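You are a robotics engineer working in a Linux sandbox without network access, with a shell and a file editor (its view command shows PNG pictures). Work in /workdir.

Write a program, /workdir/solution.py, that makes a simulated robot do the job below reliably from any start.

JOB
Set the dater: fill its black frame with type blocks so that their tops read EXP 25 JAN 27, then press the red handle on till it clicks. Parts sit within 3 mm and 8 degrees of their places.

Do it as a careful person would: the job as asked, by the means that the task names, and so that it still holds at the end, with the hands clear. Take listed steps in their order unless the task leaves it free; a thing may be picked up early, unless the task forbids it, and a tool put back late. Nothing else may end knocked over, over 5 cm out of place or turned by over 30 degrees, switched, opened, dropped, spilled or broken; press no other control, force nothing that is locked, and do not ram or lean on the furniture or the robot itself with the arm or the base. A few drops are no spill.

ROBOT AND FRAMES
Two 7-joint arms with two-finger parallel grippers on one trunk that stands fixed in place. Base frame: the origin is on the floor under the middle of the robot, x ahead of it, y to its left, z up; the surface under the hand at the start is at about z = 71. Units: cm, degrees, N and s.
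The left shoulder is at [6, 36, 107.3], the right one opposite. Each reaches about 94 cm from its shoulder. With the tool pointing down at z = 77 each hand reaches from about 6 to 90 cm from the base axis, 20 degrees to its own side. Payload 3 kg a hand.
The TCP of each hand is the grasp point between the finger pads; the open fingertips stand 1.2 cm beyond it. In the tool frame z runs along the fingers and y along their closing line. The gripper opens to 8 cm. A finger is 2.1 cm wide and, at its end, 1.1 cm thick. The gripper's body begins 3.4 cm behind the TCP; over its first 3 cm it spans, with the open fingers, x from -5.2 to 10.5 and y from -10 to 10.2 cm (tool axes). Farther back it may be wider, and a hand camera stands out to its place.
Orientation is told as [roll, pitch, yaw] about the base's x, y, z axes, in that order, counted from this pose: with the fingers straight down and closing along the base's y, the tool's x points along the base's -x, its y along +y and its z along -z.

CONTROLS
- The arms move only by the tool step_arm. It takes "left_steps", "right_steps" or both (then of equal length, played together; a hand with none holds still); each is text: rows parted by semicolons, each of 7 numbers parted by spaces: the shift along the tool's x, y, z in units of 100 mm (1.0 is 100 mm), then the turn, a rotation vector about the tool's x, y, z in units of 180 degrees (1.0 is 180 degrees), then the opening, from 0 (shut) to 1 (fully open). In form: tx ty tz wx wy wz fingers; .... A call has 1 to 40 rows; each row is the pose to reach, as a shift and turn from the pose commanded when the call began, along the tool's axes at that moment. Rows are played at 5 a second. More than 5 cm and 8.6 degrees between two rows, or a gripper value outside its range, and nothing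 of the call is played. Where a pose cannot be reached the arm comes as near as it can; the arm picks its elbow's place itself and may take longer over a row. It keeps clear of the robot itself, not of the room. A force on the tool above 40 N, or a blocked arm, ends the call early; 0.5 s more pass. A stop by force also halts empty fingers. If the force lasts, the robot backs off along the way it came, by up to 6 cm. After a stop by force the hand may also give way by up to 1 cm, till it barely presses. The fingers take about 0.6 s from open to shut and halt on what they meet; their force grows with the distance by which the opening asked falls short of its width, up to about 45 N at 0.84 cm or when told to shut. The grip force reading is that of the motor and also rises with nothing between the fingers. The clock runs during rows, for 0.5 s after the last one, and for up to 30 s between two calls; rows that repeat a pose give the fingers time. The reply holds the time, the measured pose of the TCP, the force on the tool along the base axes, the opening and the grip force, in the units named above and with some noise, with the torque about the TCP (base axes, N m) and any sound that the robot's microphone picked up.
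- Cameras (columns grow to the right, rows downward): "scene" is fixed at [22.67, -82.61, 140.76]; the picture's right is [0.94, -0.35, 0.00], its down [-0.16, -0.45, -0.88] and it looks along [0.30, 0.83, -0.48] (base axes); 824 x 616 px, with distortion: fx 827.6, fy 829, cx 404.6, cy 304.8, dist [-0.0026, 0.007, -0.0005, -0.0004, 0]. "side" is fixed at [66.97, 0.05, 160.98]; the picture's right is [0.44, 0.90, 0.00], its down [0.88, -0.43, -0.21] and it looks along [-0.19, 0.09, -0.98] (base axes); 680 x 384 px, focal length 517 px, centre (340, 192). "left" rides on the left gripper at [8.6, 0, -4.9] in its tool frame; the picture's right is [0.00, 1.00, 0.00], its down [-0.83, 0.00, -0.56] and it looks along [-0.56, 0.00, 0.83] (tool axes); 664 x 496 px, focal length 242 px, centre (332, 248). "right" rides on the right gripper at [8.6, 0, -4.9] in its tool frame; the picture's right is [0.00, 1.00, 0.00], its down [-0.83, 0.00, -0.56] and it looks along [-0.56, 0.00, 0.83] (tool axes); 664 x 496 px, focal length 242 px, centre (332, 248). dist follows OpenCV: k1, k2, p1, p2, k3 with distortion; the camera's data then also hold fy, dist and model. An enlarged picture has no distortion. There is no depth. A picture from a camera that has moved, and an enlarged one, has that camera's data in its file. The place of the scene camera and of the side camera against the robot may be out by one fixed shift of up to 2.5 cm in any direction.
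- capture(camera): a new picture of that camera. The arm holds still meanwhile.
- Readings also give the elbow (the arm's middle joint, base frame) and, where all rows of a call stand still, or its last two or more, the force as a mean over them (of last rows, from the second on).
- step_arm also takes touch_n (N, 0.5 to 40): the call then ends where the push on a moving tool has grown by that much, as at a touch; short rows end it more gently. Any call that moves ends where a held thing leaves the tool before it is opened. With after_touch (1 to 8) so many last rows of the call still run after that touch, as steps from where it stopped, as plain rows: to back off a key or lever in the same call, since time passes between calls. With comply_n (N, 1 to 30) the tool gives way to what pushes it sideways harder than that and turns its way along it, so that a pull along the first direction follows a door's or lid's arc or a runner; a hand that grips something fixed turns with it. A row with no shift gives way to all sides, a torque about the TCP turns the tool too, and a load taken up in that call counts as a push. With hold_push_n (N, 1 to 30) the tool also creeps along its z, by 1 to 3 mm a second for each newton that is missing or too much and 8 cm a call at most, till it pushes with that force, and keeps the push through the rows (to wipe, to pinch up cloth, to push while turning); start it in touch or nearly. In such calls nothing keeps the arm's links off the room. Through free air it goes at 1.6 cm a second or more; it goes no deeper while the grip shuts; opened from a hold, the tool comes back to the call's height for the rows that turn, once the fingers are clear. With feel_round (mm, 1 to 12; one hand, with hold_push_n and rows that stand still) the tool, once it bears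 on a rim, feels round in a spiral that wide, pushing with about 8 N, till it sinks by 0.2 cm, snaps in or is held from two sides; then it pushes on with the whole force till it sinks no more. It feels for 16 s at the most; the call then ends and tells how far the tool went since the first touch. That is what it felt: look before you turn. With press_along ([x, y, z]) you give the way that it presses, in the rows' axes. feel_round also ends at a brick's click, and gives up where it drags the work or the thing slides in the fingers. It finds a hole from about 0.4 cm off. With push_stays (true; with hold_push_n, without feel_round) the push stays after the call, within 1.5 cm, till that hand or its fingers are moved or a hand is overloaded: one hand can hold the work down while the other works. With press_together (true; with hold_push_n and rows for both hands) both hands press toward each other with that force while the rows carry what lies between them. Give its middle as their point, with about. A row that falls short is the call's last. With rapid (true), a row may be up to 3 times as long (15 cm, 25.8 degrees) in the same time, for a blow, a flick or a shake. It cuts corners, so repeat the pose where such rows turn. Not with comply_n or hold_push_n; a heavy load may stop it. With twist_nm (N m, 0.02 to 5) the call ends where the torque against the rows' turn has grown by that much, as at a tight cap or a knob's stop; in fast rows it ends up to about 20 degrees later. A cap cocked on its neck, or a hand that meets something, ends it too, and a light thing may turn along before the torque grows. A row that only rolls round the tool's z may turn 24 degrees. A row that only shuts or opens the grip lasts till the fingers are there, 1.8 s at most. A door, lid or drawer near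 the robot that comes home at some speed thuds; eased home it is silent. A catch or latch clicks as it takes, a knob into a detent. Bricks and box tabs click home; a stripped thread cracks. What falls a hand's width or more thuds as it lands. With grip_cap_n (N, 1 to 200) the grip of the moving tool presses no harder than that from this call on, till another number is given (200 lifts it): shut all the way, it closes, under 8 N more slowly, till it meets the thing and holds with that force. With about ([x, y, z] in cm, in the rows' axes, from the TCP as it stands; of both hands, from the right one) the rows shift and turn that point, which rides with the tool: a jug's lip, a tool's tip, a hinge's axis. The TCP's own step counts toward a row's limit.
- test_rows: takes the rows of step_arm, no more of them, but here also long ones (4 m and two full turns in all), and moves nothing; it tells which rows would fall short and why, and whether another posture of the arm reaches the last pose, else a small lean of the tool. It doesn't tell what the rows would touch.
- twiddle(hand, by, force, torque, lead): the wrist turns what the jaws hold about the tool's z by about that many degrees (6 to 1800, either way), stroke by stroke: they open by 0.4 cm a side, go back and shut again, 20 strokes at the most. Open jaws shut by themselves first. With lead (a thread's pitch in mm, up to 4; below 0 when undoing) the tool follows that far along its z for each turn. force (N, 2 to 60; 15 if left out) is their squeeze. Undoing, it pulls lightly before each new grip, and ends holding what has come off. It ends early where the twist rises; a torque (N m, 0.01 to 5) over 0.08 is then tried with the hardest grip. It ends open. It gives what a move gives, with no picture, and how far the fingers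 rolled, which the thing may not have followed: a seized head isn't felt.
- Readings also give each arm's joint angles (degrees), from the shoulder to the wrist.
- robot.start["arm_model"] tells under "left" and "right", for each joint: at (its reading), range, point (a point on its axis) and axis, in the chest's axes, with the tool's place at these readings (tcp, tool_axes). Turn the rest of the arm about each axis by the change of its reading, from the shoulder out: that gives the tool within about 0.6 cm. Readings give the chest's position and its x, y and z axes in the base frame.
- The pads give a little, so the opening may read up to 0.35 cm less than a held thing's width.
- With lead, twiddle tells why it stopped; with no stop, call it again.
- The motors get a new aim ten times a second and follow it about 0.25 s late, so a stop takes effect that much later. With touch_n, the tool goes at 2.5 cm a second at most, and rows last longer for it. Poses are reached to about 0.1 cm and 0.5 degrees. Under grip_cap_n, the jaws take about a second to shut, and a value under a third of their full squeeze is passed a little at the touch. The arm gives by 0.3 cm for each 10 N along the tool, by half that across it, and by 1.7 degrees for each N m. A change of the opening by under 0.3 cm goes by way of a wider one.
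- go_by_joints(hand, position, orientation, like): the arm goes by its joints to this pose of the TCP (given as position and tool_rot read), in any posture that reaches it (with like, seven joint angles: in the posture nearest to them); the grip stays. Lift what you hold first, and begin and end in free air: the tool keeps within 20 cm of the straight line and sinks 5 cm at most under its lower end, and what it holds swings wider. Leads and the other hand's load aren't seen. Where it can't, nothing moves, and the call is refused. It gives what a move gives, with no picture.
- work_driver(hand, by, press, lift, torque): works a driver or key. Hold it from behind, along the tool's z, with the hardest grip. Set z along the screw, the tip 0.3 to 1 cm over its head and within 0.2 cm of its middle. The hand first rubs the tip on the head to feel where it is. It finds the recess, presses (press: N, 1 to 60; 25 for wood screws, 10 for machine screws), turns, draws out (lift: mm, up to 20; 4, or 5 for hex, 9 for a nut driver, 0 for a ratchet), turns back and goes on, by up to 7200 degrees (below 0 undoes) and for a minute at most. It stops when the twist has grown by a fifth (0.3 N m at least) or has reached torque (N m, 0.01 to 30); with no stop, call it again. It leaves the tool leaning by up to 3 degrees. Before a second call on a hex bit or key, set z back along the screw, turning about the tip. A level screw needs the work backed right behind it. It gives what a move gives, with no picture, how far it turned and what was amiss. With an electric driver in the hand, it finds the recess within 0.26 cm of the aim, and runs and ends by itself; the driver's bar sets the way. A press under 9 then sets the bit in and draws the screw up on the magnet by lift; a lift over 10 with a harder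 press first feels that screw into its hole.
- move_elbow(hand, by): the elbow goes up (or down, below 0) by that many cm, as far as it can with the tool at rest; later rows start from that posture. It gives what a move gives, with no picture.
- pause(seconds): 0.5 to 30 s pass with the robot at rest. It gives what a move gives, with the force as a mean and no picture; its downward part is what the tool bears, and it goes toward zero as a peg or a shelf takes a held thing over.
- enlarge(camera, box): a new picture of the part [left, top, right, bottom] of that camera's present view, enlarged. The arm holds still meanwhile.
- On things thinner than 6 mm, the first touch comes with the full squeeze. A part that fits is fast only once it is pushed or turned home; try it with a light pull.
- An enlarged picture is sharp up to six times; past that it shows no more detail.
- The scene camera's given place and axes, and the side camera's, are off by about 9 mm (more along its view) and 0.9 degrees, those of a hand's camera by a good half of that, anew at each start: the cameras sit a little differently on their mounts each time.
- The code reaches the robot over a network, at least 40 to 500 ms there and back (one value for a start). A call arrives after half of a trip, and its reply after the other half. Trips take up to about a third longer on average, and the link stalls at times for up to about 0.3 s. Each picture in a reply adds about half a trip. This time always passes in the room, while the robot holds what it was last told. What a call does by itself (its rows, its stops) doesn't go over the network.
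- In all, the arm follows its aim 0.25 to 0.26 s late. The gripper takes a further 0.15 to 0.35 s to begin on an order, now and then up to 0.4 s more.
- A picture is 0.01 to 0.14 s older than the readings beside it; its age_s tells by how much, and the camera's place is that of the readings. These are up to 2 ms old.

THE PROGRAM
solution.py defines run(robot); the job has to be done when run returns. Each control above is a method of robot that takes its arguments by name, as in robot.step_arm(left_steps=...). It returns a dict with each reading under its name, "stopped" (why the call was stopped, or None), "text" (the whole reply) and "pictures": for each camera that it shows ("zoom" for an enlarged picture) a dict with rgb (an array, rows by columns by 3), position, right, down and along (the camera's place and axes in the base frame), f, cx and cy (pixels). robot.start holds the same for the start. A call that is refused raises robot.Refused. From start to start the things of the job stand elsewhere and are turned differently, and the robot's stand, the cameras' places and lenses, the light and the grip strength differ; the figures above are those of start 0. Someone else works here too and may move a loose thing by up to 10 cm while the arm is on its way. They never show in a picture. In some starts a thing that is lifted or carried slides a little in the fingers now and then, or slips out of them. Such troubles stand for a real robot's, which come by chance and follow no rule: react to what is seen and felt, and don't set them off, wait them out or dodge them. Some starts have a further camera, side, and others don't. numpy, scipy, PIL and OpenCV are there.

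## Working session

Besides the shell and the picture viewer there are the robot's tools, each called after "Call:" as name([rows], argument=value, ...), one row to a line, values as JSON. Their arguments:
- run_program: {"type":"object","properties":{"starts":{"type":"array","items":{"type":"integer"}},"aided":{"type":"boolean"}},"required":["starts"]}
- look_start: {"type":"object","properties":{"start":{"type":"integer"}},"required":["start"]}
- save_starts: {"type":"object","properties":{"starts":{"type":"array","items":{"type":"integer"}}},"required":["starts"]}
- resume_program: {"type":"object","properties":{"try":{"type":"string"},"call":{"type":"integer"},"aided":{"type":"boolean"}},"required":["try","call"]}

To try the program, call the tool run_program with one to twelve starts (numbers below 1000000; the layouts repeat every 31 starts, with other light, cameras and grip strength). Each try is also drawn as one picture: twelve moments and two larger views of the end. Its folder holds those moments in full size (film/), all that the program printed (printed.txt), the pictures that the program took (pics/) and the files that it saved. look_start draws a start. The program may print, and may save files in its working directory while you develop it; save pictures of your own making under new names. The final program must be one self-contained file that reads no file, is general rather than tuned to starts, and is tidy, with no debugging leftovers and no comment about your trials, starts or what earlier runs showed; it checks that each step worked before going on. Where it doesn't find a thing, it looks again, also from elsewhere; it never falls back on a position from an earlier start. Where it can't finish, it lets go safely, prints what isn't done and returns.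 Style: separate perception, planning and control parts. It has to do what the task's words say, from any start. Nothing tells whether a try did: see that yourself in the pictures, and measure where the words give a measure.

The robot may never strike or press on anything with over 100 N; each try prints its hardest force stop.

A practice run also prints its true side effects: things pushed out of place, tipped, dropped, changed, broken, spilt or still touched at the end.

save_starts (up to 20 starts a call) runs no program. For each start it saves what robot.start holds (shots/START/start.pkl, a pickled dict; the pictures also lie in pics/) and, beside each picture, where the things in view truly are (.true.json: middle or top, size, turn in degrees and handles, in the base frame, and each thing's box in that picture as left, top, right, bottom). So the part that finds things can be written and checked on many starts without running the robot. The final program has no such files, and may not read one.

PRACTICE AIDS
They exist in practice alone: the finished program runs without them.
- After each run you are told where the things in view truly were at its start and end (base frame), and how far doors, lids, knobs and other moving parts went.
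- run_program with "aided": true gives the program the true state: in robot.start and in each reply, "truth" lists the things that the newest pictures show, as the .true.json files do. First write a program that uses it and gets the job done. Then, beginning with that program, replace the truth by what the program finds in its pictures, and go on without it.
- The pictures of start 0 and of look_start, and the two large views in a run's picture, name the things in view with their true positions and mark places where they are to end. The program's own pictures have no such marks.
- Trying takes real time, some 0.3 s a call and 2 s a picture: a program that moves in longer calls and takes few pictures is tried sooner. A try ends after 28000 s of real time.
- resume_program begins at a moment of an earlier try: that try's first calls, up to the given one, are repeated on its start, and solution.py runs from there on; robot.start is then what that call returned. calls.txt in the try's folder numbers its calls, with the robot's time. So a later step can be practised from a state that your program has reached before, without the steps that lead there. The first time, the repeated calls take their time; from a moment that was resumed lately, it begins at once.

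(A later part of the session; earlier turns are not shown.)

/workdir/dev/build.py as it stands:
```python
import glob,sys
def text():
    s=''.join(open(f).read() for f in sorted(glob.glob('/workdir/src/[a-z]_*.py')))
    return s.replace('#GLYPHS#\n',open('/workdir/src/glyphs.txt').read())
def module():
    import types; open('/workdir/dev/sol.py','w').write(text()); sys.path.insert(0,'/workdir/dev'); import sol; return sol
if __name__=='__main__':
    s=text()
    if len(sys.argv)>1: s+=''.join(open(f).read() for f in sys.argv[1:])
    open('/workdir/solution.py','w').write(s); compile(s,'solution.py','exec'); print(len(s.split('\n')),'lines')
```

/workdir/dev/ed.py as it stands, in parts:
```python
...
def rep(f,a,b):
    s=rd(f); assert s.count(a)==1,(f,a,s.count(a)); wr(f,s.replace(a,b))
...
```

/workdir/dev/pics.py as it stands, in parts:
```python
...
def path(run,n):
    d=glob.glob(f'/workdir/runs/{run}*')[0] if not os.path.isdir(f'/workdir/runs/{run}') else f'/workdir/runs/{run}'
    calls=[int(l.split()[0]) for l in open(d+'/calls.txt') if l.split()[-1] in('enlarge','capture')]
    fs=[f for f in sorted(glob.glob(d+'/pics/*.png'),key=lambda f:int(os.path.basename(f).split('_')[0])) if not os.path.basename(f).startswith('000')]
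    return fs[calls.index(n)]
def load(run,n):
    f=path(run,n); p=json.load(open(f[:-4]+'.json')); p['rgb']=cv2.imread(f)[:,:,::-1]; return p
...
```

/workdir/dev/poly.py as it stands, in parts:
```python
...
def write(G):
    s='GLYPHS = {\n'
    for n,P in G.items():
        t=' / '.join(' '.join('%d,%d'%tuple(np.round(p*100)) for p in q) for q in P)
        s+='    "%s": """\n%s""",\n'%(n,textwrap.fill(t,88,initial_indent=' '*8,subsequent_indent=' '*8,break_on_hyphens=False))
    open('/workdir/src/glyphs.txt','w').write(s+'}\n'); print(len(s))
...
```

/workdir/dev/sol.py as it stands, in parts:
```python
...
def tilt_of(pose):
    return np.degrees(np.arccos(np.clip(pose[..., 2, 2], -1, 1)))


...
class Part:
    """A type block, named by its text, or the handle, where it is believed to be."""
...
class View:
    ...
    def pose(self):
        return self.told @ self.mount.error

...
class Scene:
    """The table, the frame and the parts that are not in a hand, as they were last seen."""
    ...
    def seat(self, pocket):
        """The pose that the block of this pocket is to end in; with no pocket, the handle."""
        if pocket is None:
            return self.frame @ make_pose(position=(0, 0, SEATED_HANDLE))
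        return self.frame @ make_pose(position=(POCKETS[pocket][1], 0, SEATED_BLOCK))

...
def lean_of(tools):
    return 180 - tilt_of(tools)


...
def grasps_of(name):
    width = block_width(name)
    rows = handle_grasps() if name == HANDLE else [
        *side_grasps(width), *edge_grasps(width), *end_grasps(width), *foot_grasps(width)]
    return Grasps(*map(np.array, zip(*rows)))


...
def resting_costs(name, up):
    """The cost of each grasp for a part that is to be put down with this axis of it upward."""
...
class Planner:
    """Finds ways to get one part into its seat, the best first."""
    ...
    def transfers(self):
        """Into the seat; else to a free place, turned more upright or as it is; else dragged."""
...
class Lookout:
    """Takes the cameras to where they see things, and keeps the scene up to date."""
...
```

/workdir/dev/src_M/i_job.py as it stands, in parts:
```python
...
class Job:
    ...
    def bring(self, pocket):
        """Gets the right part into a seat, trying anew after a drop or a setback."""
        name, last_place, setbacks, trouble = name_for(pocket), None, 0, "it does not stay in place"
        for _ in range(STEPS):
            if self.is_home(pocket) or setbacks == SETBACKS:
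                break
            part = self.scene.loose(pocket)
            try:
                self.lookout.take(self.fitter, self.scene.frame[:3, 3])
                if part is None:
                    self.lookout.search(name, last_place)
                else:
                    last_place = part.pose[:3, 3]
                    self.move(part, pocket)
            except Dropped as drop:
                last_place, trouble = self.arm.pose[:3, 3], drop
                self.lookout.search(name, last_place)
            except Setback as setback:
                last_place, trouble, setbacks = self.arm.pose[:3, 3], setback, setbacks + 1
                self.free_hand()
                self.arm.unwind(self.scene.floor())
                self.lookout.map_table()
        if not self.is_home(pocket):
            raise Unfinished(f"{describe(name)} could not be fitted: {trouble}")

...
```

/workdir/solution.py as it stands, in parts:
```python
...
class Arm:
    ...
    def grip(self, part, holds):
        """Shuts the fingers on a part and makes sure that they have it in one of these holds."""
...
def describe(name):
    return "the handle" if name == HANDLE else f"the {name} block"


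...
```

```bash
cd /workdir && ls dev/x_* && python3 - <<'E'
import pickle,numpy as np
s=pickle.load(open('shots/2/start.pkl','rb'))
keep={k:s[k] for k in ('arm_model','left_position','left_tool_rot','left_joint angles','right_position','right_tool_rot','right_joint angles')}
def plain(v):
    if isinstance(v,dict): return {k:plain(x) for k,x in v.items()}
    if isinstance(v,(list,tuple,np.ndarray)): return [plain(x) for x in v]
    return float(v) if isinstance(v,(np.floating,np.integer)) else v
open('dev/x_resume.py','w').write('''
_KEEP = %r
_run2 = run
def run(robot):
    now = dict(robot.capture(camera='left'))
    now['pictures'] = dict(now['pictures'], **robot.capture(camera='right')['pictures'])
    now.setdefault('arm_model', _KEEP['arm_model'])
    class R:
        start = now; Refused = robot.Refused
        def __getattr__(s, k): return getattr(robot, k)
    _fs = Lookout.first_survey
    def fs(s):
        now.update(_KEEP); _fs(s)
    Lookout.first_survey = fs
    _run2(R())
''' % plain(keep))
E
python3 dev/build.py dev/hooks.py dev/x_resume.py
```

```text
dev/x_drop.py
dev/x_handle.py
dev/x_hide.py
dev/x_lean.py
dev/x_support.py
2331 lines
```

Call:
resume_program(try="040_start25", call=407, aided=true)

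```text
start 25: the program crashed; ended at 513 s after 2 calls; force stops 0; side effects: none; picture: runs/042_start25/film.png
truly, at the start (base frame, cm): exp type block middle [56.6, -7.3, 72.6], turned -128.0 degrees; two type block middle [77.8, -2.0, 72.5], turned 75.0 degrees; five type block middle [62.6, -26.8, 72.5], turned 51.0 degrees; jan type block middle [82.7, -8.0, 72.5], turned 107.0 degrees; two type block middle [64.1, -1.4, 72.5], turned -45.0 degrees; seven type block middle [83.2, 3.2, 72.5], turned 42.0 degrees; dater handle middle [71.9, -11.4, 73.8], turned -134.0 degrees; dater frame middle [73.2, 3.9, 72.8], turned -135.0 degrees; three type block middle [54.6, -22.5, 72.9], turned -135.0 degrees; jun type block middle [62.4, -14.6, 72.9], turned -135.0 degrees; one type block middle [56.6, -12.0, 72.9], turned -135.0 degrees; kitchen scale tare button middle [68.5, -35.3, 72.9], slid to -0.0 (shut 0.0, open 0.2); kitchen scale middle [78.5, -37.5, 71.9], turned -135.0 degrees
truly, at the end (base frame, cm): exp type block middle [76.9, 7.6, 73.1], turned -135.0 degrees; two type block middle [75.1, 5.8, 73.1], turned -135.0 degrees; five type block middle [73.9, 4.5, 73.1], turned -135.0 degrees; jan type block middle [88.3, -0.5, 72.5], turned 100.0 degrees; two type block middle [70.4, 1.0, 73.1], turned -135.0 degrees; seven type block middle [69.0, -0.3, 73.1], turned -135.0 degrees; dater handle middle [71.9, -11.4, 73.8], turned -134.0 degrees; dater frame middle [73.2, 3.9, 72.8], turned -135.0 degrees; jun type block middle [62.4, -14.6, 72.9], turned -135.0 degrees; one type block middle [56.6, -12.0, 72.9], turned -135.0 degrees; marker cap middle [89.2, -9.9, 72.0], turned 134.0 degrees; black marker pen middle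 [85.6, -13.2, 71.9], turned 135.0 degrees; three type block middle [54.6, -22.5, 72.9], turned -135.0 degrees; order card middle [87.3, -25.8, 71.0], turned -47.0 degrees; kitchen scale tare button middle [68.5, -35.3, 72.9], slid to -0.0 (shut 0.0, open 0.2)
truly, parts that move: kitchen scale tare button slides from 0 (shut) to 2 (open) mm: -0 at the start, -0 to -0 on the way, -0 at the end
Traceback (most recent call last):
  File "solution.py", line 2330, in run
    _run2(R())
    ~~~~~^^^^^
  File "solution.py", line 2312, in run
    try: _run(_Robot(robot))
         ~~~~^^^^^^^^^^^^^^^
  File "solution.py", line 2229, in run
    job = Job(robot)
  File "solution.py", line 2010, in __init__
    self.arms = [Arm(robot, "left"), Arm(robot, "right")]
                 ~~~^^^^^^^^^^^^^^^
  File "solution.py", line 1603, in __init__
    shoulder = np.array(start["arm_model"][side]["point"][0]) @ np.array(start["chest axes"])
                                                                         ~~~~~^^^^^^^^^^^^^^
KeyError: 'chest axes'
```

```bash
cd /workdir && sed -i "s/    now.setdefault('arm_model', _KEEP\['arm_model'\])/    now = {**_KEEP, **robot.start, **now}/" dev/x_resume.py && grep -n "robot.start, " dev/x_resume.py | cut -c1-100 && python3 dev/build.py dev/hooks.py dev/x_resume.py
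```

```text
7:    now = {**_KEEP, **robot.start, **now}
2331 lines
```

Call:
resume_program(try="040_start25", call=407, aided=true)

```text
start 25: the program ran to its end; ended at 762 s after 196 calls; force stops 0; side effects: none; picture: runs/043_start25/film.png
truly, at the start (base frame, cm): exp type block middle [56.6, -7.3, 72.6], turned -128.0 degrees; two type block middle [77.8, -2.0, 72.5], turned 75.0 degrees; five type block middle [62.6, -26.8, 72.5], turned 51.0 degrees; jan type block middle [82.7, -8.0, 72.5], turned 107.0 degrees; two type block middle [64.1, -1.4, 72.5], turned -45.0 degrees; seven type block middle [83.2, 3.2, 72.5], turned 42.0 degrees; dater handle middle [71.9, -11.4, 73.8], turned -134.0 degrees; dater frame middle [73.2, 3.9, 72.8], turned -135.0 degrees; three type block middle [54.6, -22.5, 72.9], turned -135.0 degrees; jun type block middle [62.4, -14.6, 72.9], turned -135.0 degrees; one type block middle [56.6, -12.0, 72.9], turned -135.0 degrees; kitchen scale tare button middle [68.5, -35.3, 72.9], slid to -0.0 (shut 0.0, open 0.2); kitchen scale middle [78.5, -37.5, 71.9], turned -135.0 degrees
truly, at the end (base frame, cm): exp type block middle [76.9, 7.6, 73.1], turned -135.0 degrees; two type block middle [75.1, 5.9, 73.1], turned -135.0 degrees; five type block middle [73.8, 4.6, 73.1], turned -135.0 degrees; jan type block middle [72.1, 2.8, 73.1], turned -135.0 degrees; two type block middle [70.3, 1.1, 73.1], turned -135.0 degrees; seven type block middle [69.0, -0.2, 73.1], turned -135.0 degrees; dater handle middle [73.2, 4.0, 76.3], turned -135.0 degrees; dater frame middle [73.2, 4.0, 72.8], turned -135.0 degrees; jun type block middle [62.4, -14.6, 72.9], turned -135.0 degrees; marker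 cap middle [89.2, -9.9, 72.0], turned 134.0 degrees; black marker pen middle [85.6, -13.2, 71.9], turned 135.0 degrees; one type block middle [56.6, -12.0, 72.9], turned -135.0 degrees; three type block middle [54.6, -22.5, 72.9], turned -135.0 degrees; order card middle [87.3, -25.8, 71.0], turned -47.0 degrees; kitchen scale tare button middle [68.5, -35.3, 72.9], slid to -0.0 (shut 0.0, open 0.2)
truly, parts that move: kitchen scale tare button slides from 0 (shut) to 2 (open) mm: -0 at the start, -0 to -0 on the way, -0 at the end; top cabinet drawer slides from 0 (shut) to 455 (open) mm: 0 at the start, 0 to 0 on the way, 0 at the end; right front corner flap turns from 0 (shut) to 90 (open) degrees: 0 at the start, 0 to 0 on the way, 0 at the end
The dater reads EXP 25 JAN 27 and its handle is on.
```

```bash
cd /workdir && cut -c1-230 runs/043_start25/log.txt | sed -n 14,70p
```

```text
 591.6 == 2 1
 591.6 == 5 2
 591.6 == 2 4
 591.6 == 7 5
 591.6 == EXP 0
 591.6 == JAN 3
 598.5   glance#72 JAN seen [88.27 -0.64 73.90 | 100.3 t0.0] res 63 err[-0.03 -0.14 -0.1 ] yaw0.3 tilt 0
 613.4   plan STOPOVER cost 41.1 HELPER open 4.8 tool [86.81 -0.91 74.29 | -169.7 l45.0] grasp [0.   1.49 0.39] goal [62.50 -1.00 73.90 | 40.0 t0.0]
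 644.9 calibrated right doubt 0.034 mount [ 0.38 -0.34  0.68] [ 0.4  -0.17 -0.03] z [74.39 74.39 74.44]
 648.2   glance#104 JAN seen [88.31 -0.55 73.90 | 100.1 t0.0] res 60 err[ 0.01 -0.05 -0.1 ] yaw0.1 tilt 0
 657.0   grip JAN gap 2.67 at [86.87 -0.84 74.18 | -170.0 l45.0]
 663.4   hold#114 moved [ 0.06 -0.05 -0.08] [ 0.2 -0.6 -0. ] [62.53 -0.84 80.51 | 40.1 t0.7]  err[ 0.02 -0.02  0.01] yaw0.1 tilt 0
 672.1    #121 {'touch_n': 4.0} [61.58, 0.18, 74.17] [0.3, 0.1, 0.2] 2.67 ['stopped in row 4 (right hand): the force on the tool changed by as much as was asked; the commanded pose now l']
 675.3   glance#124 JAN seen [62.59 -0.95 73.90 | 40.0 t0.0] res 61 err[ 0.09  0.05 -0.1 ] yaw-0.0 tilt 0
 690.1   glance#134 JAN seen [62.55 -1.06 73.90 | 40.0 t0.0] res 47 err[ 0.05 -0.06 -0.1 ] yaw0.0 tilt 0
 690.1   plan final cost 1.0 fitter open 3.4 tool [62.55 -1.06 74.05 | 40.0 l0.0] grasp [0.   0.   0.15] goal [72.05 2.70 74.49 | -134.8 t0.0]
 693.4   glance#137 JAN MISSED [62.55 -1.06 73.90 | 40.0 t0.0] res 47 err[ 0.05 -0.06 -0.1 ] yaw0.0 tilt 0
 696.3   glance#141 JAN seen [62.51 -1.02 73.90 | 40.1 t0.0] res 47 err[ 0.01 -0.02 -0.1 ] yaw0.1 tilt 0
 703.6   grip JAN gap 2.06 at [62.50 -1.03 74.11 | 40.1 l0.1]
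 716.0   hold#154 moved [-0.09  0.05 -0.05] [-0.1 -0.1 -0.2] [71.95 2.59 77.98 | -134.9 t0.3]  err[-0.05 -0.12 -0.02] yaw0.1 tilt 0
 720.7    #158 {'touch_n': 4.0} [72.14, 2.81, 74.73] [0.5, -0.4, -0.8] 2.06 ['stopped in row 14 (left hand): the force on the tool changed by as much as was asked; the commanded pose now l']
 720.7   touch at [-0.03  0.03  0.08]
 720.7   hold#159 moved [-0.03 -0.03 -0.01] [0.  0.1 0.1] [72.06 2.70 74.58 | -135.0 t0.3]  err[-0.04 -0.09 -0.02] yaw-0.0 tilt 0
 720.7   in True [-0.    0.    0.09]
 723.9   glance#162 JAN seen [72.09 2.71 74.58 | -135.0 t0.2] res 41 err[-0.   -0.09 -0.02] yaw-0.0 tilt 0
 728.8   glance#169 2 seen [75.08 5.69 74.56 | -134.7 t2.3] res 48 err[-0.05 -0.16 -0.03] yaw0.3 tilt 0
 728.8 row True [[0.0, 0.02, 0.06], [0.04, 0.03, 0.07], [0.01, 0.04, 0.07], [-0.0, 0.0, 0.07], [0.04, 0.05, 0.01], [0.11, -0.02, 0.01]]
 728.8 == handle None
 731.3   glance#172 handle seen [71.95 -11.67 72.21 | 45.3 t4.0] res 0 err[ 0.03 -0.19 -0.39] yaw179.2 tilt 0
 731.3   plan final cost 1.8 fitter open 4.7 tool [71.89 -11.43 75.40 | -44.6 l8.6] grasp [0.   0.03 3.2 ] goal [73.18 3.83 75.00 | 45.2 t0.0]
 737.0   glance#175 handle seen [71.95 -11.52 72.53 | 45.8 t0.0] res 0 err[ 0.05 -0.12 -0.07] yaw179.8 tilt 0
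 744.4   grip handle gap 2.84 at [71.91 -11.43 75.79 | -44.0 l4.9]
 750.2   hold#186 moved [ 0.02 -0.09 -0.04] [-0.   0.1  0.1] [73.15 3.77 78.44 | 44.9 t0.1]  err[-0.04 -0.13 -0.06] yaw179.9 tilt 0
 755.0    #190 {'touch_n': 4.0} [73.17, 4.0, 78.3] [-0.3, 1.0, 0.1] 2.84 ['heard: snap', 'stopped in row 14 (left hand): the force on the tool changed by as much as was asked; the commanded pose now l']
 755.0   touch at [0.03 0.05 0.08]
 755.0   on True heard True [0.03 0.05 0.08]
 757.9   glance#193 handle seen [73.18 3.88 75.03 | 45.2 t0.0] res 0 err[-0.02 -0.12 -0.07] yaw-179.8 tilt 0
 762.0 end calls 194 real 251 cpu 34
```

```bash
cd /workdir && export OMP_NUM_THREADS=1 OPENBLAS_NUM_THREADS=1 && ls runs/03[2-9]_*/scene*.pkl | wc -l && cat > dev/t_cmp.py <<'E'
import sys,time,glob; sys.path.insert(0,'/workdir/dev')
from t_plan import *
np.set_printoptions(precision=2,suppress=True)
edge=S.edge_grasps
def best(sc,b,k,new):
    S.edge_grasps=edge if new else (lambda w:[]); S.grasps_of.cache_clear(); S.resting_costs.cache_clear()
    f,h=(L,R)
    P=S.Planner(sc,b,sc.seat(k),f,h).transfers()
    return 'none' if not P else '%.1f w%.1f %s lean %.0f'%(P[0].cost,P[0].width,P[0].grasp[:3,3],S.lean_of(b.pose@P[0].grasp))
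n=same=0; t0=time.time()
for f in sorted(glob.glob('runs/03[5-9]_*/scene*.pkl')):
    d=pickle.load(open(f,'rb')); sc=S.Scene(); sc.table,sc.frame,sc.bare=d['table'],d['frame'],d['bare']
    sc.parts=[S.Part(*p) for p in d['parts']]; b=sc.parts[d['part']]
    if b.name==S.HANDLE: continue
    o,w=best(sc,b,d['pocket'],0),best(sc,b,d['pocket'],1); n+=1; same+=o==w
    if o!=w: print(f,b.name,b.pose[:3,3],'%.0f'%S.tilt_of(b.pose),'|',o,'|',w,flush=True)
    if time.time()-t0>500: break
print(n,same)
E
python3 dev/t_cmp.py
```

```text
146
26 26
```

```bash
cd /workdir && export OMP_NUM_THREADS=1 OPENBLAS_NUM_THREADS=1 && sed "s#sorted(glob.glob('runs/03\[5-9\]_\*/scene\*.pkl'))#sorted(glob.glob('runs/036_start127/scene*.pkl'))+sorted(glob.glob('runs/035_start127/scene*.pkl'))[-1:]+sorted(glob.glob('runs/03[89]_*/scene*.pkl'))[::2]#" dev/t_cmp.py > dev/t_cmp2.py && python3 dev/t_cmp2.py; python3 dev/build.py && python3 dev/lint.py; diff dev/solution_run040.py solution.py; awk 'length>100' solution.py | wc -l
```

```text
19 19
2236 lines
unused run 2228
undefined set()
1246a1247,1260
> def edge_grasps(width):
>     """Pinches on just an edge of a block, which do for one that is too far for a full grip."""
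>     for quarter, swing, bite, twist in product(range(4), (-135, -45, 45, 135), (0.95, 0.65),
>                                                (0, 15, -15)):
>         side, gripped = (BLOCK_DEPTH, width) if quarter % 2 else (width, BLOCK_DEPTH)
>         rot, standing = turn((0, swing, 0)) @ TOOL_DOWN, abs(swing) < 90
>         edge = np.array([np.sign(swing) * side / 2, 0, 0 if standing else -BLOCK_BODY])
>         hold = level_pose((0, 0, 0), 90 * quarter) @ make_pose(
>             rot, edge + rot[:, 2] * (bite - FINGER_TIP))
>         if standing or twist == 0:
>             yield (level_pose((0, 0, 0), twist) @ hold, hold, gripped, gripped + 2.0,
>                    12 / bite + 0.3 * abs(twist), NEVER)
> 
> 
1283c1297
<         *side_grasps(width), *end_grasps(width), *foot_grasps(width)]
---
>         *side_grasps(width), *edge_grasps(width), *end_grasps(width), *foot_grasps(width)]
0
```

```bash
cd /workdir && python3 - <<'E'
import sys; sys.path.insert(0,'dev')
from ed import *
rep('f_plan.py','''"""Pinches on just an edge of a block, which do for one that is too far for a full grip."""''','''"""Pinches on just an edge of a block, for one that is too far away for a full grip."""''')
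rep('i_job.py','''            except Dropped as drop:
''','''            except Dropped as drop:
                print(f"Looking for {describe(name)} again: {drop}.")
''')
rep('i_job.py','''            except Setback as setback:
''','''            except Setback as setback:
                print(f"A step with {describe(name)} did not work: {setback}.")
''')
E
python3 dev/build.py && python3 dev/lint.py; grep -nE 'hook|truth|pickle|_KEEP' solution.py; awk 'length>100' solution.py | wc -l; md5sum solution.py
```

```text
2238 lines
unused run 2230
undefined set()
0
5aa1dbd5cbfd5d5e60a858b394be3946  solution.py
```

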